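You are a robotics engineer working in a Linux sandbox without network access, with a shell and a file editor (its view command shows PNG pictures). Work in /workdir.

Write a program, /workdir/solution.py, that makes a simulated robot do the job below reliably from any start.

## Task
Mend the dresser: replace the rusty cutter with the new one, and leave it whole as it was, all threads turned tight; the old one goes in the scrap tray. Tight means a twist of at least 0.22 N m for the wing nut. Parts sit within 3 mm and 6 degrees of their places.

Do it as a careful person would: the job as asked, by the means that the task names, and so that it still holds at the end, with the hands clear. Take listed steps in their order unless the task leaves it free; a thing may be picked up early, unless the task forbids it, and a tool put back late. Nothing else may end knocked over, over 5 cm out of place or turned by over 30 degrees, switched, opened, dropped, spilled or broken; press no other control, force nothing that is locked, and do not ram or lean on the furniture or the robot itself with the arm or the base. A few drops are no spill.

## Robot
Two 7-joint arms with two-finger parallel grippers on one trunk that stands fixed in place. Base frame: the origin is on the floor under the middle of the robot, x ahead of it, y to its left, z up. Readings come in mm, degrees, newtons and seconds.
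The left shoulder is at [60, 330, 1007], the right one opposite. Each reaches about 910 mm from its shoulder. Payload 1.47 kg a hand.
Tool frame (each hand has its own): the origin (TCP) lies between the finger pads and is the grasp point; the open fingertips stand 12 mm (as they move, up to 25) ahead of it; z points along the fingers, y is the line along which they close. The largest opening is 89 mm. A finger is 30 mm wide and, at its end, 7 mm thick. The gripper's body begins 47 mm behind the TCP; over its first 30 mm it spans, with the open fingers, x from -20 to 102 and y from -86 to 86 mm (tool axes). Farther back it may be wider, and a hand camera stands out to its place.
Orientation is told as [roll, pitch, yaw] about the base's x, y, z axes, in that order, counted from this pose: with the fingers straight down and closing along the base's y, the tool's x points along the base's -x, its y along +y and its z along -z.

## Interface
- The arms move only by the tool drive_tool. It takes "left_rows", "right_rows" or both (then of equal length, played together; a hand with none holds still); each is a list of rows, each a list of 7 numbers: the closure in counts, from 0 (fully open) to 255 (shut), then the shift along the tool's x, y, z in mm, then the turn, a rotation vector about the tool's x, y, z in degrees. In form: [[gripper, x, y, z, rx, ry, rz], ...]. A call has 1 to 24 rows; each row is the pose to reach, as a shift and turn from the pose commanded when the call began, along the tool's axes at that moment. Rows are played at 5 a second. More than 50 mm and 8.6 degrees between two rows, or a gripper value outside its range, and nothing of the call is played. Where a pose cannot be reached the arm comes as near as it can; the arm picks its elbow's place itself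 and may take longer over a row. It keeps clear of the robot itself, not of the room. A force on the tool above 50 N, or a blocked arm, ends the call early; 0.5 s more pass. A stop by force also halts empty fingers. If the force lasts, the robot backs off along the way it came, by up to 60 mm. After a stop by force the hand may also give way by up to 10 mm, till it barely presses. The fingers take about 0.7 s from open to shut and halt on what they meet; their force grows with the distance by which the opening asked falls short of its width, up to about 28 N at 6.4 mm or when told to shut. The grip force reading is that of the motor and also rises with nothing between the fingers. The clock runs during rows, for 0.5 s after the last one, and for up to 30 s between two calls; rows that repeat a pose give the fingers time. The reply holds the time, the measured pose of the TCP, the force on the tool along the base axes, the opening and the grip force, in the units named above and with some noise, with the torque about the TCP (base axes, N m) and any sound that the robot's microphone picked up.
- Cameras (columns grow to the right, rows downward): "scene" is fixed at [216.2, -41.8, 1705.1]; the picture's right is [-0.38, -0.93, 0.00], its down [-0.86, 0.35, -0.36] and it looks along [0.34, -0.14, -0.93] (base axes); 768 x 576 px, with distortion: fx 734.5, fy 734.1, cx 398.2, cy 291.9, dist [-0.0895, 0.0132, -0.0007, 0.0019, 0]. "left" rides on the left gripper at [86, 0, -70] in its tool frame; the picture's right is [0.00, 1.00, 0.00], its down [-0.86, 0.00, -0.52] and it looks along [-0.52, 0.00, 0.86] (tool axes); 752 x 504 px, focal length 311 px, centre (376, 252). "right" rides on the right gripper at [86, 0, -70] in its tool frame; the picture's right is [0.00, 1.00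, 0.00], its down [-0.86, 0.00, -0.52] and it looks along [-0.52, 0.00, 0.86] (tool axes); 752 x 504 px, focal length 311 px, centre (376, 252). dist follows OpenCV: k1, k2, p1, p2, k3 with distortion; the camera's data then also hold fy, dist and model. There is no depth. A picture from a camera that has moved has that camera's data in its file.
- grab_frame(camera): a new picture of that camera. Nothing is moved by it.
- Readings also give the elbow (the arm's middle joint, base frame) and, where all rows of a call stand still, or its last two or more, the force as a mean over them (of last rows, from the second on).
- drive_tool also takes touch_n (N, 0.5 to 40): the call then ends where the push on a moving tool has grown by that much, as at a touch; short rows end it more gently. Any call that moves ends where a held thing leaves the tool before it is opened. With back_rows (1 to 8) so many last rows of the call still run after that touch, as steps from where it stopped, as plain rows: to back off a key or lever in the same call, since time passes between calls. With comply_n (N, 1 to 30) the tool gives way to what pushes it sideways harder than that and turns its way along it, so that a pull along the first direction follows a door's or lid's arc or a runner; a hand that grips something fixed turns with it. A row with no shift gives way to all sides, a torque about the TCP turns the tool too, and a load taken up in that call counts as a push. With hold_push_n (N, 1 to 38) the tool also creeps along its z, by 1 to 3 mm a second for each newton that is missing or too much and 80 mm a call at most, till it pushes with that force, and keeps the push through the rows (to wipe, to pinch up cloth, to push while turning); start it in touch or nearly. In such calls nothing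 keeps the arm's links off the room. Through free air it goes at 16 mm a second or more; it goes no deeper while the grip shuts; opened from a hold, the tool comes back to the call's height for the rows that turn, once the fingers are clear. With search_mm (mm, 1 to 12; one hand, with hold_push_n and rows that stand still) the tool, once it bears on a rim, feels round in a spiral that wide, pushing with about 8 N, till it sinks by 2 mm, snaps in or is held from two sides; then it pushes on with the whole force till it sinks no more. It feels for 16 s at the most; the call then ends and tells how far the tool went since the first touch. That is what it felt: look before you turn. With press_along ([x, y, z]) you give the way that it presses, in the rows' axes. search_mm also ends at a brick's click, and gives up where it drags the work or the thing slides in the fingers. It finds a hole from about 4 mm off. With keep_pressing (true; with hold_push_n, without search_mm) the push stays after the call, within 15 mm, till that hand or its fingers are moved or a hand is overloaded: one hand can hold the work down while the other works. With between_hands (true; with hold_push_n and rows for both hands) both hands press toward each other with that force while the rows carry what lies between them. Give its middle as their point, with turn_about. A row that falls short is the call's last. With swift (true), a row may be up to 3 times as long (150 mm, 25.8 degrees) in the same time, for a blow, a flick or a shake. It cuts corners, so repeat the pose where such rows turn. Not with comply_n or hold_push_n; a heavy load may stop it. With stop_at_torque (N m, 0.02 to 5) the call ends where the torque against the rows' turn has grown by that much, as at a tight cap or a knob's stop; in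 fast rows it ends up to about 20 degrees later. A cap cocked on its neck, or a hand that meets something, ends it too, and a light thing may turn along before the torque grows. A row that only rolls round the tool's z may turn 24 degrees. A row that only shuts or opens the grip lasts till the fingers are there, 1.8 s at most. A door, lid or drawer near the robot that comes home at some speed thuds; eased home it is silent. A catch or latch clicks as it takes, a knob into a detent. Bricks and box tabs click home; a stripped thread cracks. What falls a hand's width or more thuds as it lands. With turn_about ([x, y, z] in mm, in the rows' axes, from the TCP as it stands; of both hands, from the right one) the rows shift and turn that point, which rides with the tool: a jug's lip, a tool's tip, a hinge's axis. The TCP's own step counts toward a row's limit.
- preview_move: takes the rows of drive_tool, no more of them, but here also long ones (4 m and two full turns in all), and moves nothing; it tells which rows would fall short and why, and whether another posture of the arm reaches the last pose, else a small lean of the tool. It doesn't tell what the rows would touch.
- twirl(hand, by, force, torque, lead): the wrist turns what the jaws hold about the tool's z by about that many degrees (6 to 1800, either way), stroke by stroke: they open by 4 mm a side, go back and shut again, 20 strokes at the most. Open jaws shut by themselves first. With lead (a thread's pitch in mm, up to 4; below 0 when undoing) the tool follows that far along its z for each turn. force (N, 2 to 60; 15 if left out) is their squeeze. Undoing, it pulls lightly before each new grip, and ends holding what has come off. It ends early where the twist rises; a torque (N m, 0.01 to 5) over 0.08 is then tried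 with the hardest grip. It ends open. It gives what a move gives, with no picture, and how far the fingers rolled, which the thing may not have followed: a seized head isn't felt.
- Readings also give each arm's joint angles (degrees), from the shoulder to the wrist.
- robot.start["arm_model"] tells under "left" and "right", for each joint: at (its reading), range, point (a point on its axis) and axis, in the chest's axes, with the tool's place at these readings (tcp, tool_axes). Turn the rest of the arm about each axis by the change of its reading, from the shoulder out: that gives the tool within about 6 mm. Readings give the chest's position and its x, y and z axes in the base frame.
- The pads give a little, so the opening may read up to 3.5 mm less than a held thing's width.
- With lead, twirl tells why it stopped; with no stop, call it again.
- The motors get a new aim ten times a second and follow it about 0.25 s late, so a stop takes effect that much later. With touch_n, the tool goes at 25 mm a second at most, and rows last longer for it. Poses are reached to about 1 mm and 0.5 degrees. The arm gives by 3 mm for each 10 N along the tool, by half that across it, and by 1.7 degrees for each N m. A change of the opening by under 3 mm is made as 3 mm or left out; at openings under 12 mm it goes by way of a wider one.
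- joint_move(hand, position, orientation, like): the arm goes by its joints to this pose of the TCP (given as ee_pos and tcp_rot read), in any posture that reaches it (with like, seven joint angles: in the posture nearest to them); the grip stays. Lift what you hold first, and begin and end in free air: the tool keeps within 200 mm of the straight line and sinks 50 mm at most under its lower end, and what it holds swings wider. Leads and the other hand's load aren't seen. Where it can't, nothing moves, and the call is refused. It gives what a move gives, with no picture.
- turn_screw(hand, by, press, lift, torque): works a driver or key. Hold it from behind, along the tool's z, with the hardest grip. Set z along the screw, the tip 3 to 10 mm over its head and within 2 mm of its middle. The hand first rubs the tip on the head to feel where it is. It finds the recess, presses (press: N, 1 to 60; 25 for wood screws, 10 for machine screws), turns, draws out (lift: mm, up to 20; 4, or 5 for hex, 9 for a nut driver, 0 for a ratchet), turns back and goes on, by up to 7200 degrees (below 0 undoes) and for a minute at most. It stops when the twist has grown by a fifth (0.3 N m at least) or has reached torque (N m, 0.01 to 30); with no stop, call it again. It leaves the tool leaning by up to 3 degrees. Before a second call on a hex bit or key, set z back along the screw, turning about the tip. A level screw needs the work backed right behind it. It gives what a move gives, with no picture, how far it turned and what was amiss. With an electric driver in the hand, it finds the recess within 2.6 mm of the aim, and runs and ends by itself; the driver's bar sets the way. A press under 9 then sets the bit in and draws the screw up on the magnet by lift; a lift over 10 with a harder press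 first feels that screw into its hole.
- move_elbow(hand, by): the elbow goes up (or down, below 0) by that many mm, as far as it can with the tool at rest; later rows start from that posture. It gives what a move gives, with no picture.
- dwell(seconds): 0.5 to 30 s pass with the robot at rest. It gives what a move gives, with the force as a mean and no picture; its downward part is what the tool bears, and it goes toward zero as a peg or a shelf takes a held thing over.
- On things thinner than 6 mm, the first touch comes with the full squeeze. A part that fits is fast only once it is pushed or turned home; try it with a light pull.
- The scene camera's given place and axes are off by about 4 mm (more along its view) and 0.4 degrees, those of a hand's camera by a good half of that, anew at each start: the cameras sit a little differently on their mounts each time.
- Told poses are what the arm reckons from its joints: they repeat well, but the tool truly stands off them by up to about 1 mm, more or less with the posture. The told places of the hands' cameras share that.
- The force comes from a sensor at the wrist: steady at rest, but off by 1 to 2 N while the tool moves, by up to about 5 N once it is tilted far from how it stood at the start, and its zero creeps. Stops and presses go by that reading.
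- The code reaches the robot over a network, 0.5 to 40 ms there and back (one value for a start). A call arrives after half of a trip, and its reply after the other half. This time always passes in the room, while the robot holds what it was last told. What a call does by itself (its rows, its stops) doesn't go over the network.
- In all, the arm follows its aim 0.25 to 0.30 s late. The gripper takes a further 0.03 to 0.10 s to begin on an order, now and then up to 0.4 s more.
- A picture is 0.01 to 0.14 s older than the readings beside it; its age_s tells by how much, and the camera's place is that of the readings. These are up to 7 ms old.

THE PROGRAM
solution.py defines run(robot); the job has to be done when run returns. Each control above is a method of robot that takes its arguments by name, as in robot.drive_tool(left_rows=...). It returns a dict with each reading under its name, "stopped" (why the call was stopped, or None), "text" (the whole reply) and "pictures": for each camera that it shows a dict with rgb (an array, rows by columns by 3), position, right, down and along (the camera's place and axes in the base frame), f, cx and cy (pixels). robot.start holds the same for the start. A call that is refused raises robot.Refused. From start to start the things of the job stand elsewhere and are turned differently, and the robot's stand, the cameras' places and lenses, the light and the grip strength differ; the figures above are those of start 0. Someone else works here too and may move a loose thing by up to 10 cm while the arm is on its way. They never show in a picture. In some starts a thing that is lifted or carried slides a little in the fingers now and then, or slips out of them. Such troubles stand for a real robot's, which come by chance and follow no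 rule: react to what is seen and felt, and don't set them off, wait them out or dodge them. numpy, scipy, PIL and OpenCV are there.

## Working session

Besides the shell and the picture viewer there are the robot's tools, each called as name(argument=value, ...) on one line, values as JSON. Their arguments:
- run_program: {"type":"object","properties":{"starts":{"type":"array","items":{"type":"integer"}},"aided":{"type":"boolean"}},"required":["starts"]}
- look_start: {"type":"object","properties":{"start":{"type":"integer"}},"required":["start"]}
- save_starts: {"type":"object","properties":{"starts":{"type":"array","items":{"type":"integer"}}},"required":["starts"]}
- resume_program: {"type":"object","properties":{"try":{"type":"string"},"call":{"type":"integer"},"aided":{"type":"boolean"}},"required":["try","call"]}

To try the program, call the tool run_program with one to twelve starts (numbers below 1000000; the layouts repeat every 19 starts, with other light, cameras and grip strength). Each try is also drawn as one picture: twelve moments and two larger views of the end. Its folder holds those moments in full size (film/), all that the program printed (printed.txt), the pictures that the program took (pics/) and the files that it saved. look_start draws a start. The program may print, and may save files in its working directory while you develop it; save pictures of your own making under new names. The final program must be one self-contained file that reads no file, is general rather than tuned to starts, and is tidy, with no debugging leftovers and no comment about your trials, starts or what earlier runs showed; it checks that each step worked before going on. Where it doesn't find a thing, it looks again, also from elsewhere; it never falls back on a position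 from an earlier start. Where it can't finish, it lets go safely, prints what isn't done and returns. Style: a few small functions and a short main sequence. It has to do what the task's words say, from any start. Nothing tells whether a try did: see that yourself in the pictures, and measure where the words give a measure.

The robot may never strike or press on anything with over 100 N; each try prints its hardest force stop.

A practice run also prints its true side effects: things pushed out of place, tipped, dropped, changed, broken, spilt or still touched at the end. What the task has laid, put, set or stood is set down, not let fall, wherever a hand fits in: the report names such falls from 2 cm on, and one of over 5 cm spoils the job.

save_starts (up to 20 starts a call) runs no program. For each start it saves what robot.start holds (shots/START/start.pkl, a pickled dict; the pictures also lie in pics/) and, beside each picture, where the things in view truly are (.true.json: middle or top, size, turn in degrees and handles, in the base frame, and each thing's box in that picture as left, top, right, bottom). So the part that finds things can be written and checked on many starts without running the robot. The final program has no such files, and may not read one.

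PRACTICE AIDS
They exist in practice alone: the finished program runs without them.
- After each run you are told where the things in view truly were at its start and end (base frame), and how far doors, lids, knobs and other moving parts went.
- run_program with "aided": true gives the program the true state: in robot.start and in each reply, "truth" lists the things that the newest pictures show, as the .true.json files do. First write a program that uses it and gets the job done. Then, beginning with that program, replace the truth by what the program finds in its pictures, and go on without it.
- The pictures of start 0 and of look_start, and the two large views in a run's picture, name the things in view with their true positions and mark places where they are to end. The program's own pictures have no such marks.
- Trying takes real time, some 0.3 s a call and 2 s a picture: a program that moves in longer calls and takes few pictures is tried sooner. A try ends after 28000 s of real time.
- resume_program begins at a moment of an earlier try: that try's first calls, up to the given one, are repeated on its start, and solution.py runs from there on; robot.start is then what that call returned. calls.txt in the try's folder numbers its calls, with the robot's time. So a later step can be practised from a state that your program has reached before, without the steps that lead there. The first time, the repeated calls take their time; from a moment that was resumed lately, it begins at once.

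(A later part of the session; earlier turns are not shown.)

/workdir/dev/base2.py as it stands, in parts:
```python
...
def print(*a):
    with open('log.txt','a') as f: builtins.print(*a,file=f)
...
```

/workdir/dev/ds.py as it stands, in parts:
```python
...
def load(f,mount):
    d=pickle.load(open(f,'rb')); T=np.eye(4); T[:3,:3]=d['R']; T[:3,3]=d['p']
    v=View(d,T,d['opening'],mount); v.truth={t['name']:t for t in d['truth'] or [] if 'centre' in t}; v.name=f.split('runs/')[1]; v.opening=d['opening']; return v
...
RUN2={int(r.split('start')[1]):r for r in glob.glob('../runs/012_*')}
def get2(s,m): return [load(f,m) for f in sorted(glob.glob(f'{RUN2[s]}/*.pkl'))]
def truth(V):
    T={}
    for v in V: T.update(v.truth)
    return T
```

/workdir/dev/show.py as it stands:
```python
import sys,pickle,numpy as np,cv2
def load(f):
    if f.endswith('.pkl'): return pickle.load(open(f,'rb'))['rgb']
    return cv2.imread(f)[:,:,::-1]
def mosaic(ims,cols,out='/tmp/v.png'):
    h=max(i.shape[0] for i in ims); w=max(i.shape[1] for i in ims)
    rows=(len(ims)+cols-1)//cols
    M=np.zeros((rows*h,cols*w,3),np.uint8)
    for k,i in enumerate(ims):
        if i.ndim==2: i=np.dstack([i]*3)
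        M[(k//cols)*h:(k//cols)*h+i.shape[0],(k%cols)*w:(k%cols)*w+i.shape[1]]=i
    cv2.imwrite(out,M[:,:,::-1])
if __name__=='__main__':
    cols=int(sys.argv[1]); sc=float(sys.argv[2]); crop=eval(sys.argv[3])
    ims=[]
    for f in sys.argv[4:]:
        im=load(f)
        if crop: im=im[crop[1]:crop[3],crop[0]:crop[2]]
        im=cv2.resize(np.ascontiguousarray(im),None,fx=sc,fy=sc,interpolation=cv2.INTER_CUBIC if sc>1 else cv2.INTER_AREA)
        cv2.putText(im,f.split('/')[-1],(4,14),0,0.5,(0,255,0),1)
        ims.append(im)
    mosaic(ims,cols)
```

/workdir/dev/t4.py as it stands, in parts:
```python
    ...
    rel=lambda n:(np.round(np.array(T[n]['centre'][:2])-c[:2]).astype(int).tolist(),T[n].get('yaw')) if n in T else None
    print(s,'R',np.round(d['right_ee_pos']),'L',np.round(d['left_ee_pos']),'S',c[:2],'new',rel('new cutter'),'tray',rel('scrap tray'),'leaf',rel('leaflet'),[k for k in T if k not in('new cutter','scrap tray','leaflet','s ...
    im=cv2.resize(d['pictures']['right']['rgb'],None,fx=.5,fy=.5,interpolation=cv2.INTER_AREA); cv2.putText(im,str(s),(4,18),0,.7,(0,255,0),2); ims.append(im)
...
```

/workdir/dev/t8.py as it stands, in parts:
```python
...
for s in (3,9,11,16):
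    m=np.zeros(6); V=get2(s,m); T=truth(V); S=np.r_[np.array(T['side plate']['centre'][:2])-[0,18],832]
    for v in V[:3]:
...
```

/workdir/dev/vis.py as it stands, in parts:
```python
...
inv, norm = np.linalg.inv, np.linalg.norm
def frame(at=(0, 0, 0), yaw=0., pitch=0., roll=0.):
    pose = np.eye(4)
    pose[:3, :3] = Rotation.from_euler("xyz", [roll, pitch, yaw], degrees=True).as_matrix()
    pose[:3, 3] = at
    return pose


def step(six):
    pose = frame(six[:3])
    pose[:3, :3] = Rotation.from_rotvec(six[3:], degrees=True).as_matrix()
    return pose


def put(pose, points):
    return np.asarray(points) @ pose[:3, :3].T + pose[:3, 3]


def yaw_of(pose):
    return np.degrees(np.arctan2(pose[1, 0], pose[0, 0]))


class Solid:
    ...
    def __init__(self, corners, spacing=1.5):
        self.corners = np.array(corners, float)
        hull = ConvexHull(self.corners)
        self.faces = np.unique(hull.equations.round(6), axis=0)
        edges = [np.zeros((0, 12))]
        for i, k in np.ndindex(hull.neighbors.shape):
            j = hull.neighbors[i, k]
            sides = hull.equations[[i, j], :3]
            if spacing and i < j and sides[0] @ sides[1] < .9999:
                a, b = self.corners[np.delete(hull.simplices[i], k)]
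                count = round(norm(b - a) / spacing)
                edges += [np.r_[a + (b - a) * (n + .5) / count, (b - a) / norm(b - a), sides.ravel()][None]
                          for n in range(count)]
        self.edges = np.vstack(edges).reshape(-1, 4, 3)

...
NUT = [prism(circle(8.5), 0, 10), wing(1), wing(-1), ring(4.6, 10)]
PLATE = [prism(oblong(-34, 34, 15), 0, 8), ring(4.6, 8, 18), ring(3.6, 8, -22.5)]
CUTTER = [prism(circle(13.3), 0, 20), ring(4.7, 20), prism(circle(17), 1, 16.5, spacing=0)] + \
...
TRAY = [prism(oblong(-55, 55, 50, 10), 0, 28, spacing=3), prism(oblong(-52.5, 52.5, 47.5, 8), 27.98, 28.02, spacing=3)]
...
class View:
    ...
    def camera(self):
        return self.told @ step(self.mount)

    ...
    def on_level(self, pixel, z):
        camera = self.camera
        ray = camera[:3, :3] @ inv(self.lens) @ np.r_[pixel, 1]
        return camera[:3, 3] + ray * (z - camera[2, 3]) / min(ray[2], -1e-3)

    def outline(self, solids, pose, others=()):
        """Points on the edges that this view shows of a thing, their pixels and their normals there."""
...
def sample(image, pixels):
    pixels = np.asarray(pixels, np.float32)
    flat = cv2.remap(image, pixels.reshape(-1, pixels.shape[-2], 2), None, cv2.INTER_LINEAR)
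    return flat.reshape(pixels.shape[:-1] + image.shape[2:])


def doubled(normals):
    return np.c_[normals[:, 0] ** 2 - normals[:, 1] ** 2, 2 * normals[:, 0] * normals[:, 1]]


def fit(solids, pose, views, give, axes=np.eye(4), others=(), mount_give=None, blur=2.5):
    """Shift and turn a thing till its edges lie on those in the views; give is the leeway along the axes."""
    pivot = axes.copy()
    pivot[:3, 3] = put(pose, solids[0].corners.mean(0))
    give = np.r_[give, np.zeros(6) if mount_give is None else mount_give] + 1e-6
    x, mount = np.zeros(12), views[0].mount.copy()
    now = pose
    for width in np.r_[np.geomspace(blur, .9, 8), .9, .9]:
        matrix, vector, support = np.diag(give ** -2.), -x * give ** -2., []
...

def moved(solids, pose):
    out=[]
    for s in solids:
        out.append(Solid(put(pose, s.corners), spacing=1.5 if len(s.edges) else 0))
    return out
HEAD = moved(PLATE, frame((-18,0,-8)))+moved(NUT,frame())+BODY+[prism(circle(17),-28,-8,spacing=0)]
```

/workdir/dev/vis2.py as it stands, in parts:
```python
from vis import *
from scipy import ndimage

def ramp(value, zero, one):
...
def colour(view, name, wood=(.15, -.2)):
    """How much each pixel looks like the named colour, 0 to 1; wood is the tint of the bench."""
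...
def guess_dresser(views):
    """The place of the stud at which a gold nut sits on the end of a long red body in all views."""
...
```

View /tmp/v.png

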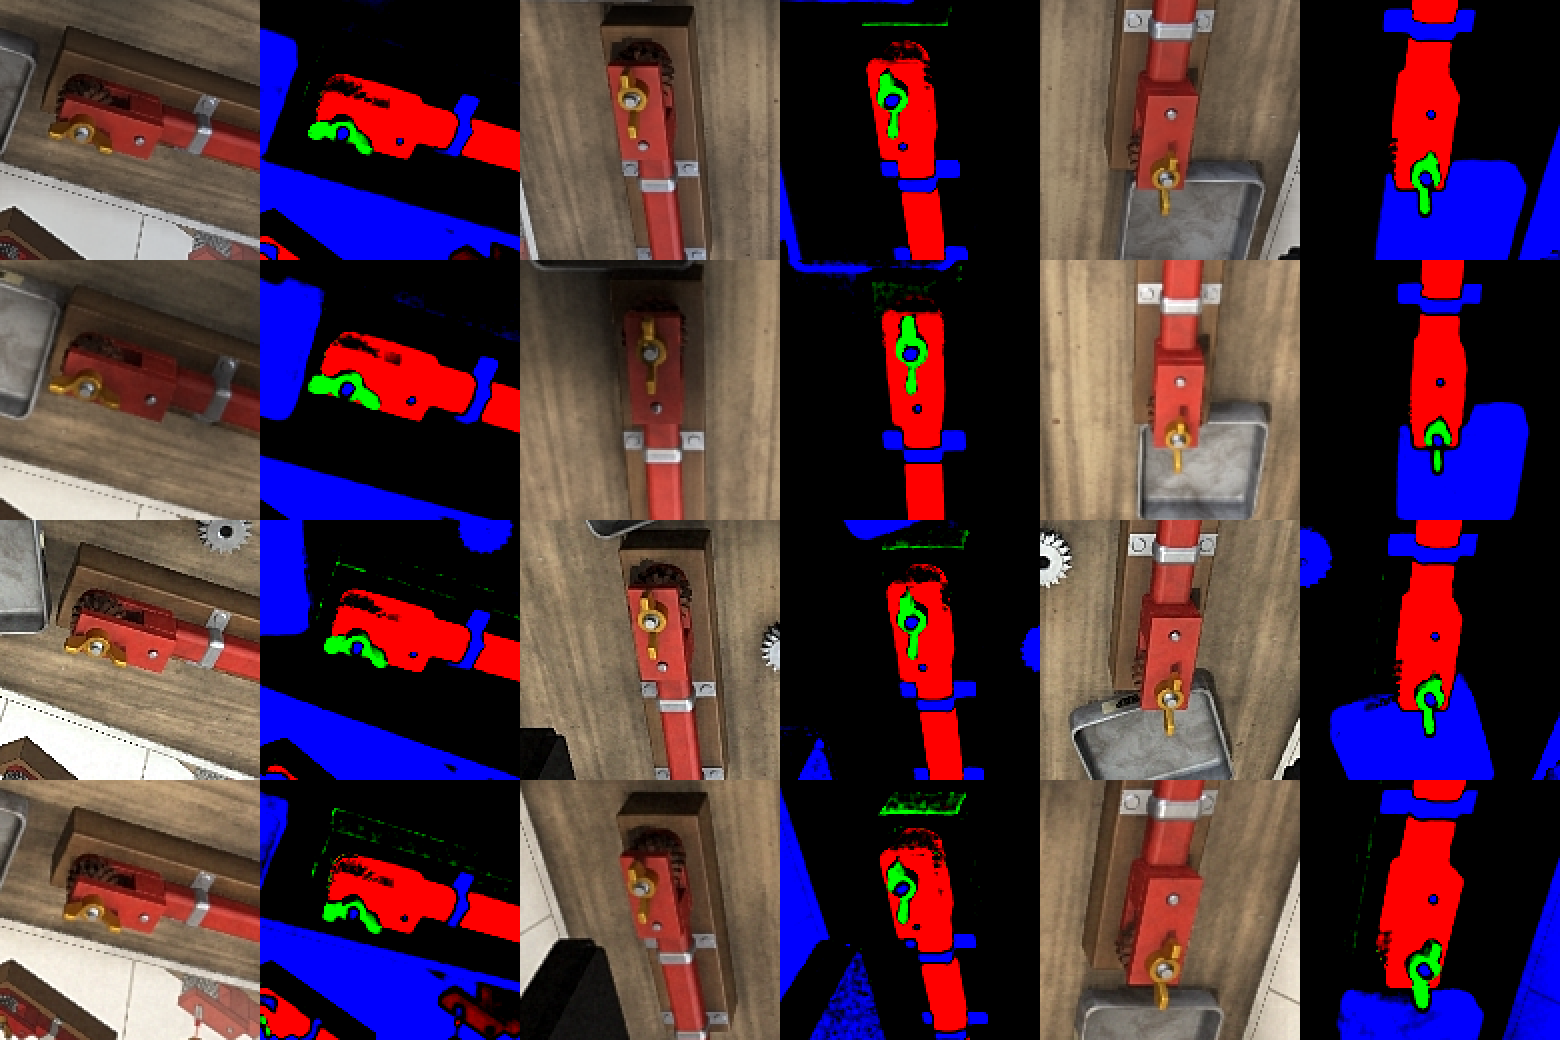

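```bash
cd /workdir/dev; cat >> vis2.py <<'E'


def grid(*spans):
    """All shifts within (reach, spacing) along each of the first axes."""
    steps = [np.arange(-(far // gap), far // gap + 1) * gap for far, gap in spans] + [[0]] * (3 - len(spans))
    return np.stack(np.meshgrid(*steps), -1).reshape(-1, 3)


def scan(solids, pose, views, shifts, others=(), tone=None):
    """The best of the shifted poses, by edges and (given its mask) colour, with its score."""
    score = np.zeros(len(shifts))
    for view in views:
        points, pixels, normals = view.outline(solids, pose, others)
        if len(points) < 20:
            continue
        some, middle = np.linspace(0, len(points) - 1, 100).astype(int), points.mean(0)
        moves = (view.pixels(middle + shifts) - view.pixels(middle))[:, None]
        score += (sample(view.lines, pixels[some] + moves) * doubled(normals[some])).sum(2).mean(1)
        if tone is not None:
            inner = np.vstack([.7 * s.corners + .3 * s.corners.mean(0) for s in solids[:3] if not s.flat])
            score += .5 * sample(tone, view.pixels(put(pose, inner)) + moves).mean(1) - .5
    return score.max() / len(views), frame(shifts[score.argmax()]) @ pose


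def silhouette(view, bodies, grow=3):
    mask = np.zeros(view.light.shape, np.uint8)
    for solids, pose in bodies:
        for solid in solids:
            cv2.fillConvexPoly(mask, cv2.convexHull(view.pixels(put(pose, solid.corners)).clip(-9e3, 9e3).astype(np.int32)), 1)
    return cv2.dilate(mask, np.ones((2 * grow + 1,) * 2, np.uint8))


class Kind:
    def __init__(s, solids, tone, size, height, turns, gap): s.solids, s.tone, s.size, s.height, s.turns, s.gap = solids, tone, size, height, turns, gap

KINDS = {'wing nut': Kind(NUT, 'gold', 24, 10, np.arange(0, 180, 15), 1.5), 'side plate': Kind(PLATE, 'red', 50, 6, np.arange(0, 360, 10), 2),
         'new cutter': Kind(CUTTER, 'grey', 36, 14, np.arange(0, 22.5, 7.5), 1), 'rusty cutter': Kind(CUTTER, 'rust', 36, 14, np.arange(0, 22.5, 7.5), 1),
         'scrap tray': Kind(TRAY, 'grey', 100, 14, np.arange(0, 180, 6), 2.5)}


def detect(kind, view, level, others, wood, allowed=lambda p: True, count=4):
    tone = colour(view, kind.tone, wood)
    loose = tone * (1 - silhouette(view, [*others, (view.fingers, view.tool)]))
    spots = []
    size = kind.size * view.lens[0, 0] / (view.camera[2, 3] - level) * .85
    blob = cv2.GaussianBlur(loose, (0, 0), size / 3) - cv2.GaussianBlur(loose, (0, 0), size / 1.5)
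    rows, columns = np.nonzero((blob >= ndimage.maximum_filter(blob, int(size))) & (blob > .03))
    for pixel in np.c_[columns, rows][np.argsort(-blob[rows, columns])]:
        spot = view.on_level(pixel, level + kind.height) - [0, 0, kind.height]
        if allowed(spot): spots.append(spot)
    found = []
    shifts = grid(*[(kind.size * .3, kind.gap)] * 2)
    for spot in spots[:count]:
        tries = sorted((scan(kind.solids, frame(spot, turn), [view], shifts, others, tone) for turn in kind.turns), key=lambda t: -t[0])
        for _, pose in tries[:3]:
            pose, _ = fit(kind.solids, pose, [view], [5, 5, 0, 0, 0, 10], others=others)
            found.append(scan(kind.solids, pose, [view], np.zeros((1, 3)), others, tone))
    return sorted(found, key=lambda t: -t[0])
E
sed -i 's/^        hull = ConvexHull(self.corners)/        hull = ConvexHull(self.corners)\n        self.flat = np.ptp(self.corners[:, 2]) < 1/' vis.py
cat > t7.py <<'E'
from ds import *
G=[2.5,2.5,3.5,.25,.25,.25]; cal={}
for s in sorted(RUN2):
    m=np.zeros(6); V=get2(s,m); T=truth(V); S=np.r_[np.array(T['side plate']['centre'][:2])-[0,18],832]
    for idx in ([1,2],[0,2],[0,1,2]):
        t=time.time(); W=[V[i] for i in idx]; q,P=guess_dresser(W)
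        q1,P1=max((scan(HEAD,P@frame(yaw=a),W,grid((12,2),(24,2),(39,3))) for a in (-3,0,3)),key=lambda r:r[0])
        Q,q2=fit(HEAD,P1,W,[10,10,10,0,0,5])
        print(s,idx,round(q,2),P[:3,3]-S,round(yaw_of(P)),round(q1,2),'->',Q[:3,3]-S,round(yaw_of(Q),1),round(q2,2),round(time.time()-t,1))
    Q,q2=fit(HEAD,Q,V[4:],[10,10,10,0,0,5],mount_give=G,blur=8)
    for k in range(2): Q,q2=fit(HEAD,Q,V,[10,10,10,0,0,5],mount_give=G)
    print('     ',Q[:3,3]-S,round(yaw_of(Q),1),round(q2,2),m)
    Q[2,3]=832
    Q,q2=fit(HEAD,Q,V,[10,10,0,0,0,5],mount_give=G,blur=5)
    Q,q2=fit(HEAD,Q,V,[10,10,0,0,0,5],mount_give=G)
    print('     ',Q[:3,3]-S,round(yaw_of(Q),1),round(q2,2),m); cal[s]=(m,Q)
pickle.dump(cal,open('cal2.pkl','wb'))
E
python3 t7.py
```

```text
3 [1, 2] 0.94 [  5.98 -22.34 -35.  ] -90 0.4 -> [  1.05  -8.89 -15.12] -92.4 0.45 1.3
3 [0, 2] 1.09 [-3.74  2.75  1.  ] -90 0.42 -> [  3.13 -14.1  -24.35] -89.8 0.41 1.1
3 [0, 1, 2] 0.91 [ 4.57 -6.24  1.  ] -87 0.34 -> [ 5.13 -2.48 -1.21] -91.0 0.34 2.0
      [ 2.88 -0.16 -2.5 ] -90.3 0.44 [-1.23  1.21  4.21  0.24  0.73  0.69]
      [0.91 0.96 0.  ] -90.0 0.65 [ 1.2   0.63  3.08  0.12  0.51 -0.1 ]
8 [1, 2] 1.07 [-2.39 -2.1  -5.  ] -87 0.39 -> [-1.8  -1.94  0.62] -90.0 0.38 1.5
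8 [0, 2] 1.12 [  1.1   -5.35 -11.  ] -87 0.45 -> [-3.08 -1.99 -4.16] -90.3 0.47 1.3
8 [0, 1, 2] 1.04 [  1.1   -5.35 -11.  ] -87 0.41 -> [-1.87 -2.45 -0.47] -90.8 0.42 3.0
      [-1.66  0.31 -3.35] -89.8 0.64 [ 0.81  0.05  0.03  0.13  0.24 -0.06]
      [-1.66  0.31  0.  ] -89.8 0.64 [ 0.82  1.77 -2.85  0.13  0.24 -0.07]
9 [1, 2] 1.0 [  5.95 -11.69 -11.  ] -87 0.44 -> [ 3.53  9.06 13.56] -88.6 0.4 1.1
9 [0, 2] 1.06 [  7.58 -22.06 -23.  ] -90 0.46 -> [ 4.81  3.34 -5.77] -89.3 0.51 1.1
9 [0, 1, 2] 0.98 [0.44 1.8  1.  ] -90 0.41 -> [-2.29  1.61  2.3 ] -91.8 0.4 2.1
      [-0.61 -0.01 -0.91] -91.1 0.49 [ 0.6  -1.14  2.19  0.04 -0.58  1.18]
      [ 1.18 -0.67  0.  ] -90.0 0.66 [-2.54  0.36  0.3   0.13 -0.15  0.15]
10 [1, 2] 1.16 [0.12 0.74 1.  ] -90 0.6 -> [-0.27 -1.14  5.67] -90.1 0.62 1.2
10 [0, 2] 1.11 [ 0.19 -3.82  7.  ] -87 0.57 -> [ 0.36 -0.74  6.1 ] -89.7 0.59 1.0
10 [0, 1, 2] 1.1 [-1.56 -2.82  7.  ] -90 0.55 -> [-0.43 -0.78  6.02] -90.3 0.59 2.1
      [ 0.54 -1.25  2.04] -89.7 0.65 [ 1.48  0.72 -2.72  0.44 -0.34 -0.19]
      [ 0.54 -1.24  0.  ] -89.7 0.65 [ 1.48 -0.3  -0.94  0.45 -0.34 -0.22]
11 [1, 2] 1.08 [ -2.01   8.19 -11.  ] -90 0.47 -> [-3.92  4.81 -5.96] -89.9 0.45 1.2
11 [0, 2] 1.06 [  4.66 -12.16 -17.  ] -87 0.48 -> [-0.43  3.05  0.1 ] -89.6 0.48 1.0
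11 [0, 1, 2] 1.04 [-3.64  4.64 -5.  ] -90 0.43 -> [-4.7   3.02  0.21] -90.1 0.41 2.1
      [-1.79  1.51 -2.08] -89.5 0.56 [-2.08 -0.34 -0.91  0.07 -0.1  -0.17]
      [-1.14  0.68  0.  ] -90.0 0.64 [-3.25  0.43 -5.44  0.01  0.05  0.33]
12 [1, 2] 1.21 [ 0.97 -2.61 -5.  ] -90 0.64 -> [ 0.58 -1.1  -3.66] -90.5 0.61 1.4
12 [0, 2] 1.19 [  2.64  -1.78 -11.  ] -90 0.5 -> [ 1.06 -0.29 -7.41] -90.4 0.54 1.2
12 [0, 1, 2] 1.19 [-0.11 -1.98 -5.  ] -90 0.56 -> [ 0.23 -0.45 -5.57] -90.4 0.58 2.5
      [ 0.8  -0.51  0.19] -89.9 0.66 [-0.46  1.26  1.51 -0.23 -0.05  0.1 ]
      [ 0.8  -0.51  0.  ] -89.9 0.66 [-0.46  1.16  1.68 -0.23 -0.05  0.1 ]
13 [1, 2] 1.08 [-1.84  2.21  1.  ] -90 0.51 -> [-1.63  0.56  3.12] -89.8 0.52 1.6
13 [0, 2] 1.08 [1.6  1.51 1.  ] -87 0.58 -> [0.28 1.05 3.4 ] -90.1 0.54 1.1
13 [0, 1, 2] 1.08 [-1.84  2.21  1.  ] -90 0.51 -> [-1.71  1.02  3.63] -89.9 0.51 2.9
      [-0.74  0.52  3.59] -89.7 0.64 [-2.25  0.05 -2.81 -0.02  0.08 -0.2 ]
      [-0.74  0.52  0.  ] -89.7 0.64 [-2.25 -1.79  0.24 -0.02  0.08 -0.22]
14 [1, 2] 1.23 [-0.43 -4.44  1.  ] -90 0.61 -> [-0.07 -1.83  3.03] -90.4 0.63 1.4
14 [0, 2] 1.2 [-0.43 -4.44  1.  ] -90 0.57 -> [-0.19 -1.77  2.11] -90.5 0.62 1.1
14 [0, 1, 2] 1.19 [-0.43 -4.44  1.  ] -90 0.58 -> [-0.2  -1.7   2.36] -90.4 0.62 2.7
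      [ 0.04 -1.57  1.67] -90.3 0.67 [ 0.14  0.72 -1.45  0.15 -0.04  0.22]
      [ 0.04 -1.57  0.  ] -90.3 0.67 [ 0.15 -0.13 -0.03  0.15 -0.04  0.23]
15 [1, 2] 1.17 [ 0.01 -1.31 -5.  ] -90 0.55 -> [-1.88  0.24 -2.26] -91.2 0.53 1.1
15 [0, 2] 1.1 [-1.63  0.25  1.  ] -87 0.56 -> [-0.58  0.3  -2.2 ] -89.9 0.56 1.2
15 [0, 1, 2] 1.14 [ 0.01 -1.31 -5.  ] -87 0.55 -> [-1.75  0.29 -2.05] -90.7 0.53 2.1
      [-1.04  0.01 -0.53] -90.0 0.61 [-1.64 -0.2  -1.44 -0.15  0.09 -0.07]
      [-1.04  0.01  0.  ] -90.0 0.61 [-1.64  0.07 -1.9  -0.14  0.09 -0.07]
16 [1, 2] 1.14 [-0.49  1.36  1.  ] -90 0.53 -> [-2.94 -1.36  3.98] -90.2 0.55 1.5
16 [0, 2] 1.1 [ 1.4 -9.7 -5. ] -87 0.54 -> [-2.93 -1.39  4.64] -89.9 0.53 1.2
16 [0, 1, 2] 1.12 [-0.49  1.36  1.  ] -90 0.53 -> [-2.98 -1.39  4.43] -90.6 0.54 2.9
      [-1.01  0.26 -1.88] -89.7 0.63 [-0.03 -1.56 -0.36  0.24  0.02 -0.43]
      [-1.01  0.27  0.  ] -89.7 0.63 [-0.03 -0.58 -1.97  0.25  0.01 -0.44]
17 [1, 2] 1.16 [-2.54 -2.86  1.  ] -90 0.57 -> [-2.11 -1.03  4.9 ] -89.6 0.57 1.1
17 [0, 2] 1.12 [-2.54 -2.86  1.  ] -90 0.56 -> [-2.43 -1.65  4.72] -89.6 0.57 1.1
17 [0, 1, 2] 1.11 [-2.54 -2.86  1.  ] -90 0.54 -> [-2.1  -1.52  4.87] -89.7 0.55 2.2
      [-1.3  -0.47  0.91] -89.9 0.64 [ 1.09  0.31  0.78  0.29  0.02 -0.04]
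      [-1.3  -0.47  0.  ] -89.8 0.65 [ 1.09 -0.14  1.55  0.3   0.02 -0.06]
18 [1, 2] 1.14 [ 2.11 -2.01 -5.  ] -90 0.54 -> [ 3.57 -0.43 -3.07] -88.8 0.58 1.4
18 [0, 2] 1.16 [ 2.11 -2.01 -5.  ] -90 0.58 -> [ 2.29 -0.77 -4.01] -89.8 0.6 1.1
18 [0, 1, 2] 1.12 [ 2.11 -2.01 -5.  ] -90 0.55 -> [ 3.08 -0.59 -4.35] -90.1 0.57 2.5
      [ 2.08 -0.43  4.48] -90.1 0.67 [-0.39  2.81 -0.84 -0.27  0.29  0.07]
      [ 2.08 -0.42  0.  ] -90.1 0.67 [-0.38  0.5   3.   -0.27  0.29  0.09]
```

```bash
cd /workdir/dev; python3 - <<'E'
s=open('vis.py').read()
a=s.index('def fit('); b=s.index('def moved(')
s=s[:a]+'''def fit(solids, pose, view, give, others=(), axes=np.eye(4)):
    """Shift and turn a thing till its edges lie on those in the view; give is the leeway along the axes."""
    pivot = axes.copy()
    pivot[:3, 3] = put(pose, solids[0].corners.mean(0))
    firmness, change, now = (np.array(give) + 1e-6) ** -2., np.zeros(6), pose
    for width in np.r_[np.geomspace(2.5, .9, 8), .9, .9]:
        points, pixels, normals = view.outline(solids, now, others)
        if len(points) < 20:
            break
        offsets = np.linspace(-2.5, 2.5, 21) * width
        edge = sample(view.edges, pixels[:, None] + offsets[:, None] * normals[:, None]) * doubled(normals)[:, None]
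        pull = edge.sum(2).clip(min=0) ** 1.5 * np.exp(-(offsets / width) ** 2) + 1e-12
        shift, strength = pull @ offsets / pull.sum(1), pull.max(1) ** (2 / 3)
        weight = strength / (strength + .05 ** 2) / (width ** 2 + 4 * shift ** 2)
        slope = np.stack([((view.pixels(points + d / 10) - pixels) * normals).sum(1) * 10 for d in np.eye(3)], 1)
        rows = np.hstack([slope @ pivot[:3, :3], np.radians(np.cross(points - pivot[:3, 3], slope)) @ pivot[:3, :3]])
        change += np.linalg.solve(rows.T * weight @ rows + np.diag(firmness), rows.T @ (weight * shift) - firmness * change)
        now = pivot @ step(change) @ inv(pivot) @ pose
    return now


'''+s[b:]
open('vis.py','w').write(s)
s=open('vis2.py').read()
a=s.index('def scan('); b=s.index('def silhouette(')
s=s[:a]+'''def scan(solids, pose, view, shifts=np.zeros((1, 3)), others=(), tone=None):
    """The best of the shifted poses, by edges and (given its mask) colour, after its score."""
    points, pixels, normals = view.outline(solids, pose, others)
    if len(points) < 30:
        return -1, pose
    some, middle = np.linspace(0, len(points) - 1, 150).astype(int), points.mean(0)
    moves = (view.pixels(middle + shifts) - view.pixels(middle))[:, None]
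    score = (sample(view.lines, pixels[some] + moves) * doubled(normals[some])).sum(2).mean(1)
    if tone is not None:
        inner = np.vstack([.7 * s.corners + .3 * s.corners.mean(0) for s in solids[:3] if not s.flat])
        score += .5 * sample(tone, view.pixels(put(pose, inner)) + moves).mean(1) - .5
    return score.max(), frame(shifts[score.argmax()]) @ pose


def calibrate(views, pose, height_give):
    """The dresser's pose and the camera's mount that suit all views."""
    marks = np.vstack([HEAD[0].corners, [(x, 0, 20) for x in (-20, 20)]])
    seen, scores = [], []
    for view in views:
        _, place = scan(HEAD, pose, view, grid((24, 1), (24, 1)))
        place = fit(HEAD, place, view, [9, 9, 9, 1, 1, 5])
        scores.append(scan(HEAD, place, view)[0])
        if scores[-1] > .45:
            seen.append((view, view.pixels(put(place, marks))))

    def misses(x):
        views[0].mount[:] = x[4:]
        return np.concatenate([(view.pixels(put(frame(x[:3], x[3]), marks)) - pixels).ravel() for view, pixels in seen]
                              + [x[4:] / [2.5, 2.5, 3, .25, .25, .25], [(x[2] - pose[2, 3]) / height_give]])
    r = least_squares(misses, np.r_[pose[:3, 3], yaw_of(pose), np.zeros(6)], loss="soft_l1", f_scale=2); x=r.x
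    views[0].mount[:] = x[4:]
    return frame(x[:3], x[3]), np.round(scores,2), r.fun.std()


'''+s[b:]
s=s.replace('from scipy import ndimage','from scipy import ndimage\nfrom scipy.optimize import least_squares')
s=s.replace('frame(spot, turn), [view]','frame(spot, turn), view').replace('pose, _ = fit(kind.solids, pose, [view], [5, 5, 0, 0, 0, 10], others=others)','pose = fit(kind.solids, pose, view, [5, 5, 0, 0, 0, 10], others)').replace('scan(kind.solids, pose, [view], np.zeros((1, 3)), others, tone)','scan(kind.solids, pose, view, others=others, tone=tone)')
open('vis2.py','w').write(s)
E
cat > t7.py <<'E'
from ds import *
cal={}
for s in sorted(RUN2):
    m=np.zeros(6); V=get2(s,m); T=truth(V); S=np.r_[np.array(T['side plate']['centre'][:2])-[0,18],832]
    for idx in ([1,2],[0,2],[0,1,2]):
        m[:]=0; t=time.time(); W=[V[i] for i in idx]; q,P=guess_dresser(W)
        Q,q2,e=calibrate(W,P,50)
        print(s,idx,round(q,2),P[:3,3]-S,round(yaw_of(P)),'->',Q[:3,3]-S,round(yaw_of(Q),1),q2,round(e,2),m,round(time.time()-t,1))
    Q[2,3]=832
    for idx in ([0,1,2,4,5],[0,1,2,3,4,5,6]):
        R,q2,e=calibrate([V[i] for i in idx],Q,.1)
        print('     ',R[:3,3]-S,round(yaw_of(R),1),q2,round(e,2),m); cal[s]=(m,R)
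pickle.dump(cal,open('cal2.pkl','wb'))
E
python3 t7.py
```

```text
3 [1, 2] 0.94 [  5.98 -22.34 -35.  ] -90 -> [  0.7   -7.98 -13.71] -91.0 [0.31 0.66] 0.02 [-0.   -0.03  0.06 -0.01  0.01  0.  ] 1.1
3 [0, 2] 1.09 [-3.74  2.75  1.  ] -90 -> [ 2.09  1.09 -0.33] -90.4 [0.58 0.65] 0.09 [ 3.31 -0.09 -0.08 -0.02  0.21  0.  ] 1.2
3 [0, 1, 2] 0.91 [ 4.57 -6.24  1.  ] -87 -> [ 2.04  1.04 -0.62] -90.0 [0.54 0.69 0.66] 0.13 [ 2.5   0.46  0.65  0.07  0.31 -0.02] 1.8
      [1.12 0.99 0.  ] -90.2 [0.59 0.7  0.65 0.77 0.74] 0.33 [ 1.31  0.02  2.49 -0.03  0.49  0.03]
      [0.96 0.91 0.  ] -89.9 [0.58 0.7  0.64 0.66 0.76 0.74 0.69] 0.55 [ 1.1   0.51  2.39  0.09  0.52 -0.15]
8 [1, 2] 1.07 [-2.39 -2.1  -5.  ] -87 -> [ 0.68  0.18 -7.44] -90.0 [0.56 0.62] 0.1 [ 0.77 -1.14 -0.99  0.28  0.21  0.08] 1.3
8 [0, 2] 1.12 [  1.1   -5.35 -11.  ] -87 -> [ 0.91  0.26 -7.94] -89.8 [0.56 0.62] 0.11 [ 1.05 -2.05 -1.69  0.17  0.13  0.03] 1.1
8 [0, 1, 2] 1.04 [  1.1   -5.35 -11.  ] -87 -> [ 0.64  0.66 -6.39] -89.8 [0.56 0.59 0.62] 0.13 [-0.56 -2.36 -2.    0.03  0.38 -0.01] 2.6
      [-1.66  0.36 -0.  ] -89.9 [0.55 0.56 0.62 0.81 0.72] 0.25 [ 0.8   2.   -2.88  0.16  0.24 -0.12]
      [-1.61  0.36 -0.  ] -89.8 [0.55 0.59 0.62 0.64 0.81 0.71 0.66] 0.38 [ 0.89  1.98 -2.94  0.14  0.24 -0.05]
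9 [1, 2] 1.0 [  5.95 -11.69 -11.  ] -87 -> [ 0.56 -0.63  6.38] -90.0 [0.64 0.63] 0.2 [-3.35 -0.45 -0.31 -0.41 -0.03  0.1 ] 0.9
9 [0, 2] 1.06 [  7.58 -22.06 -23.  ] -90 -> [ 1.12 -1.54 -1.6 ] -89.7 [0.57 0.63] 0.08 [-3.34 -2.2  -1.74 -0.05 -0.1   0.05] 0.9
9 [0, 1, 2] 0.98 [0.44 1.8  1.  ] -90 -> [ 0.55 -0.27  2.66] -90.2 [0.58 0.63 0.66] 0.29 [-5.93  1.78  2.16  0.15  0.36  0.56] 1.9
      [ 1.21 -0.8  -0.  ] -90.1 [0.57 0.63 0.65 0.69 0.74] 0.42 [-2.57  0.15 -0.44  0.09 -0.13  0.18]
      [ 1.17 -0.76  0.  ] -90.3 [0.58 0.63 0.66 0.65 0.72 0.76 0.68] 0.4 [-2.52  0.3  -0.06  0.1  -0.16  0.43]
10 [1, 2] 1.16 [0.12 0.74 1.  ] -90 -> [ 1.82 -2.24 -0.57] -89.8 [0.7  0.65] 0.11 [-1.42 -4.02 -3.06 -0.05  0.06  0.1 ] 1.1
10 [0, 2] 1.11 [ 0.19 -3.82  7.  ] -87 -> [ 0.96 -1.47  0.54] -89.5 [0.55 0.65] 0.08 [-0.19 -1.66 -1.44  0.18 -0.13 -0.08] 0.9
10 [0, 1, 2] 1.1 [-1.56 -2.82  7.  ] -90 -> [ 1.28 -0.86  1.54] -89.3 [0.57 0.7  0.66] 0.12 [-0.59 -2.7  -2.22 -0.05 -0.04 -0.49] 2.0
      [ 0.66 -1.32  0.01] -89.7 [0.54 0.7  0.66 0.82 0.76] 0.45 [ 1.61 -0.18 -2.11  0.45 -0.35 -0.23]
      [ 0.68 -1.27  0.  ] -89.5 [0.56 0.7  0.68 0.63 0.76 0.76 0.69] 0.45 [ 1.51 -0.02 -1.93  0.48 -0.34 -0.3 ]
11 [1, 2] 1.08 [ -2.01   8.19 -11.  ] -90 -> [-0.14  0.17 -7.73] -89.9 [0.71 0.6 ] 0.22 [-4.84 -5.11 -3.64 -0.12  0.25  0.35] 1.0
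11 [0, 2] 1.06 [  4.66 -12.16 -17.  ] -87 -> [ -0.37   0.06 -10.85] -90.0 [0.58 0.6 ] 0.25 [-3.46 -5.88 -3.96 -0.03 -0.06  0.07] 0.8
11 [0, 1, 2] 1.04 [-3.64  4.64 -5.  ] -90 -> [-1.17  0.77 -3.08] -89.8 [0.56 0.71 0.61] 0.21 [-2.83 -5.4  -3.57 -0.54 -0.01  0.09] 1.9
      [-1.12  0.83 -0.  ] -89.8 [0.55 0.7  0.61 0.71 0.71] 0.32 [-3.34  0.13 -5.13 -0.01  0.06  0.02]
      [-1.19  0.65  0.  ] -90.1 [0.56 0.71 0.61 0.63 0.74 0.71 0.66] 0.43 [-3.32  0.31 -5.35  0.    0.07  0.44]
12 [1, 2] 1.21 [ 0.97 -2.61 -5.  ] -90 -> [ 1.05 -0.15  4.75] -90.0 [0.69 0.63] 0.18 [-0.09  1.16  1.04 -0.47 -0.11 -0.06] 1.4
12 [0, 2] 1.19 [  2.64  -1.78 -11.  ] -90 -> [ 0.12 -1.5   0.04] -90.0 [0.56 0.62] 0.1 [-1.48  0.42  0.41 -0.31 -0.02  0.05] 1.0
12 [0, 1, 2] 1.19 [-0.11 -1.98 -5.  ] -90 -> [-0.36  0.39  0.76] -90.9 [0.54 0.69 0.63] 0.33 [ 4.72  3.94  3.96  0.2  -0.83  0.72] 2.2
      [ 0.83 -0.57 -0.  ] -89.7 [0.56 0.66 0.63 0.78 0.76] 0.42 [-0.5   1.56  1.68 -0.11 -0.06 -0.18]
      [ 0.8  -0.55  0.  ] -89.9 [0.54 0.67 0.63 0.64 0.77 0.76 0.69] 0.45 [-0.4   1.48  1.49 -0.15 -0.06  0.16]
13 [1, 2] 1.08 [-1.84  2.21  1.  ] -90 -> [ 0.73 -0.16 -1.03] -90.1 [0.68 0.63] 0.2 [-3.6  -2.87 -2.33 -0.09  0.25  0.29] 1.4
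13 [0, 2] 1.08 [1.6  1.51 1.  ] -87 -> [ 0.52  0.57 -3.08] -90.1 [0.57 0.62] 0.08 [-1.78 -2.46 -2.04  0.13 -0.06  0.02] 0.9
13 [0, 1, 2] 1.08 [-1.84  2.21  1.  ] -90 -> [ 0.26  1.02 -0.29] -89.6 [0.57 0.68 0.63] 0.22 [-3.61 -3.08 -2.53 -0.17  0.25 -0.31] 2.5
      [-0.65  0.35  0.  ] -89.7 [0.57 0.68 0.63 0.71 0.71] 0.39 [-2.07 -1.69 -0.5   0.01  0.03 -0.3 ]
      [-0.63  0.45  0.01] -89.7 [0.57 0.68 0.63 0.63 0.71 0.71 0.69] 0.45 [-2.2  -1.66 -0.2  -0.02  0.08 -0.03]
14 [1, 2] 1.23 [-0.43 -4.44  1.  ] -90 -> [ 0.01 -1.95  3.72] -90.2 [0.61 0.64] 0.11 [-0.15 -0.01  0.   -0.06 -0.    0.  ] 1.3
14 [0, 2] 1.2 [-0.43 -4.44  1.  ] -90 -> [-0.42 -1.96  1.48] -90.4 [0.61 0.64] 0.12 [-1.31 -0.22 -0.19  0.04  0.12  0.13] 1.0
14 [0, 1, 2] 1.19 [-0.43 -4.44  1.  ] -90 -> [-0.1  -1.83  2.04] -90.4 [0.61 0.61 0.64] 0.18 [-2.57  0.05  0.62  0.07  0.35  0.33] 2.5
      [ 0.09 -1.56 -0.  ] -90.4 [0.59 0.62 0.69 0.8  0.75] 0.28 [ 0.2   0.04  0.27  0.18 -0.07  0.31]
      [ 0.06 -1.6   0.  ] -90.3 [0.61 0.62 0.66 0.65 0.8  0.75 0.65] 0.33 [ 0.18  0.12 -0.12  0.2  -0.05  0.26]
15 [1, 2] 1.17 [ 0.01 -1.31 -5.  ] -90 -> [ 0.15 -1.27 -5.24] -90.5 [0.6  0.58] 0.07 [-1.65 -2.17 -1.82 -0.05  0.07  0.11] 0.9
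15 [0, 2] 1.1 [-1.63  0.25  1.  ] -87 -> [-0.82 -1.02 -1.51] -89.8 [0.54 0.57] 0.18 [-2.57 -1.82 -1.55 -0.27  0.19  0.2 ] 0.8
15 [0, 1, 2] 1.14 [ 0.01 -1.31 -5.  ] -87 -> [-0.03 -1.22 -3.98] -90.1 [0.55 0.6  0.58] 0.18 [-2.71 -2.36 -1.97 -0.17  0.19  0.11] 1.7
      [-1.03  0.1  -0.  ] -89.9 [0.55 0.6  0.57 0.71 0.71] 0.26 [-1.72  0.18 -2.11 -0.11  0.11 -0.15]
      [-0.99  0.01  0.  ] -90.0 [0.55 0.6  0.57 0.59 0.74 0.71 0.64] 0.4 [-1.6   0.14 -2.16 -0.15  0.1  -0.01]
16 [1, 2] 1.14 [-0.49  1.36  1.  ] -90 -> [ 0.18 -0.76 -3.81] -90.3 [0.58 0.57] 0.1 [-0.41 -2.27 -1.91  0.28  0.05  0.04] 1.5
16 [0, 2] 1.1 [ 1.4 -9.7 -5. ] -87 -> [ 0.5  -0.34 -5.21] -90.1 [0.57 0.58] 0.1 [-0.16 -3.24 -2.56  0.27 -0.04 -0.03] 1.2
16 [0, 1, 2] 1.12 [-0.49  1.36  1.  ] -90 -> [-0.17  0.28 -2.99] -90.0 [0.58 0.58 0.57] 0.12 [-0.91 -2.32 -2.24  0.22  0.12 -0.3 ] 3.0
      [-1.    0.27 -0.  ] -89.8 [0.58 0.59 0.57 0.76 0.74] 0.25 [ 0.   -0.47 -2.15  0.25  0.02 -0.43]
      [-1.    0.19 -0.  ] -89.7 [0.58 0.58 0.58 0.61 0.77 0.74 0.65] 0.33 [-0.02 -0.36 -2.16  0.29  0.01 -0.47]
17 [1, 2] 1.16 [-2.54 -2.86  1.  ] -90 -> [-2.47 -0.57  6.51] -90.1 [0.62 0.62] 0.14 [-1.06  0.49  0.46 -0.03  0.3   0.22] 1.0
17 [0, 2] 1.12 [-2.54 -2.86  1.  ] -90 -> [-1.29 -1.17  1.33] -89.7 [0.53 0.62] 0.09 [ 0.84 -0.25 -0.21  0.18  0.   -0.03] 1.0
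17 [0, 1, 2] 1.11 [-2.54 -2.86  1.  ] -90 -> [-2.46 -1.    6.84] -90.3 [0.53 0.62 0.62] 0.23 [ 1.34 -0.28 -1.22 -0.19 -0.05  0.29] 2.1
      [-1.17 -0.61  0.  ] -89.8 [0.53 0.62 0.63 0.78 0.75] 0.35 [ 1.17 -0.42  0.81  0.28  0.   -0.12]
      [-1.26 -0.48  0.01] -90.0 [0.54 0.62 0.62 0.63 0.78 0.75 0.68] 0.48 [ 1.17 -0.07  1.49  0.29  0.02  0.13]
18 [1, 2] 1.14 [ 2.11 -2.01 -5.  ] -90 -> [ 2.33 -0.15  8.01] -89.4 [0.64 0.69] 0.23 [ 1.9   2.    1.74 -0.68 -0.06 -0.11] 1.4
18 [0, 2] 1.16 [ 2.11 -2.01 -5.  ] -90 -> [ 2.82 -0.29  2.1 ] -89.7 [0.58 0.69] 0.39 [ 1.55  3.62  2.86 -0.03 -0.   -0.05] 1.0
18 [0, 1, 2] 1.12 [ 2.11 -2.01 -5.  ] -90 -> [ 2.92 -0.28  1.92] -90.1 [0.58 0.64 0.69] 0.33 [ 1.66  2.93  2.53 -0.09 -0.03  0.31] 2.5
      [ 2.18 -0.63  0.01] -90.1 [0.59 0.64 0.67 0.79 0.76] 0.39 [-0.25  0.38  2.58 -0.26  0.23  0.  ]
      [ 2.17 -0.56  0.01] -90.6 [0.59 0.64 0.68 0.68 0.78 0.76 0.69] 0.52 [-0.37  0.47  2.77 -0.27  0.28  0.69]
```

```bash
cd /workdir/dev; cat >> vis2.py <<'E'


class Bench:
    """What the views show of the bench round the stud: its tint and where it is bare."""
    CELL, SPAN = 3, 110

    def __init__(self, views, centre):
        self.centre = centre
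        cells = np.dstack([*np.mgrid[-self.SPAN:self.SPAN + 1, -self.SPAN:self.SPAN + 1] * self.CELL, np.zeros((2 * self.SPAN + 1,) * 2)])
        near = norm(cells, axis=2) < 150
        self.wood = np.median(np.vstack([sample(v.tint, v.pixels(centre + cells))[near] for v in views]), 0)
        seen = [sample(colour(v, "wood", self.wood) * (1 - silhouette(v, [(v.fingers, v.tool)])), v.pixels(centre + cells)) for v in views]
        self.raw=np.max(seen,0)
        self.bare = ndimage.binary_opening(ndimage.median_filter(np.max(seen, 0), 5) > .5, iterations=4)
E
cat > t9.py <<'E'
from ds import *
cal=pickle.load(open('cal2.pkl','rb')); ims=[]
for s in sorted(RUN2):
    m,P=cal[s]; V=get2(s,m)
    B=Bench(V[:3],P[:3,3]-[0,0,72]); print(s,B.wood)
    im=np.dstack([B.raw*255,B.bare*255,B.bare*255]).astype(np.uint8)[::-1,::-1]; im=cv2.resize(im,None,fx=1.7,fy=1.7); cv2.putText(im,str(s),(4,18),0,.7,(0,255,0),2); ims.append(im)
mosaic(ims,4)
E
python3 t9.py
```

```text
3 [ 0.13 -0.18]
8 [ 0.14 -0.23]
9 [ 0.15 -0.22]
10 [ 0.19 -0.21]
11 [ 0.13 -0.22]
12 [ 0.17 -0.23]
13 [ 0.15 -0.24]
14 [ 0.17 -0.25]
15 [ 0.12 -0.18]
16 [ 0.18 -0.25]
17 [ 0.16 -0.22]
18 [ 0.19 -0.24]
```

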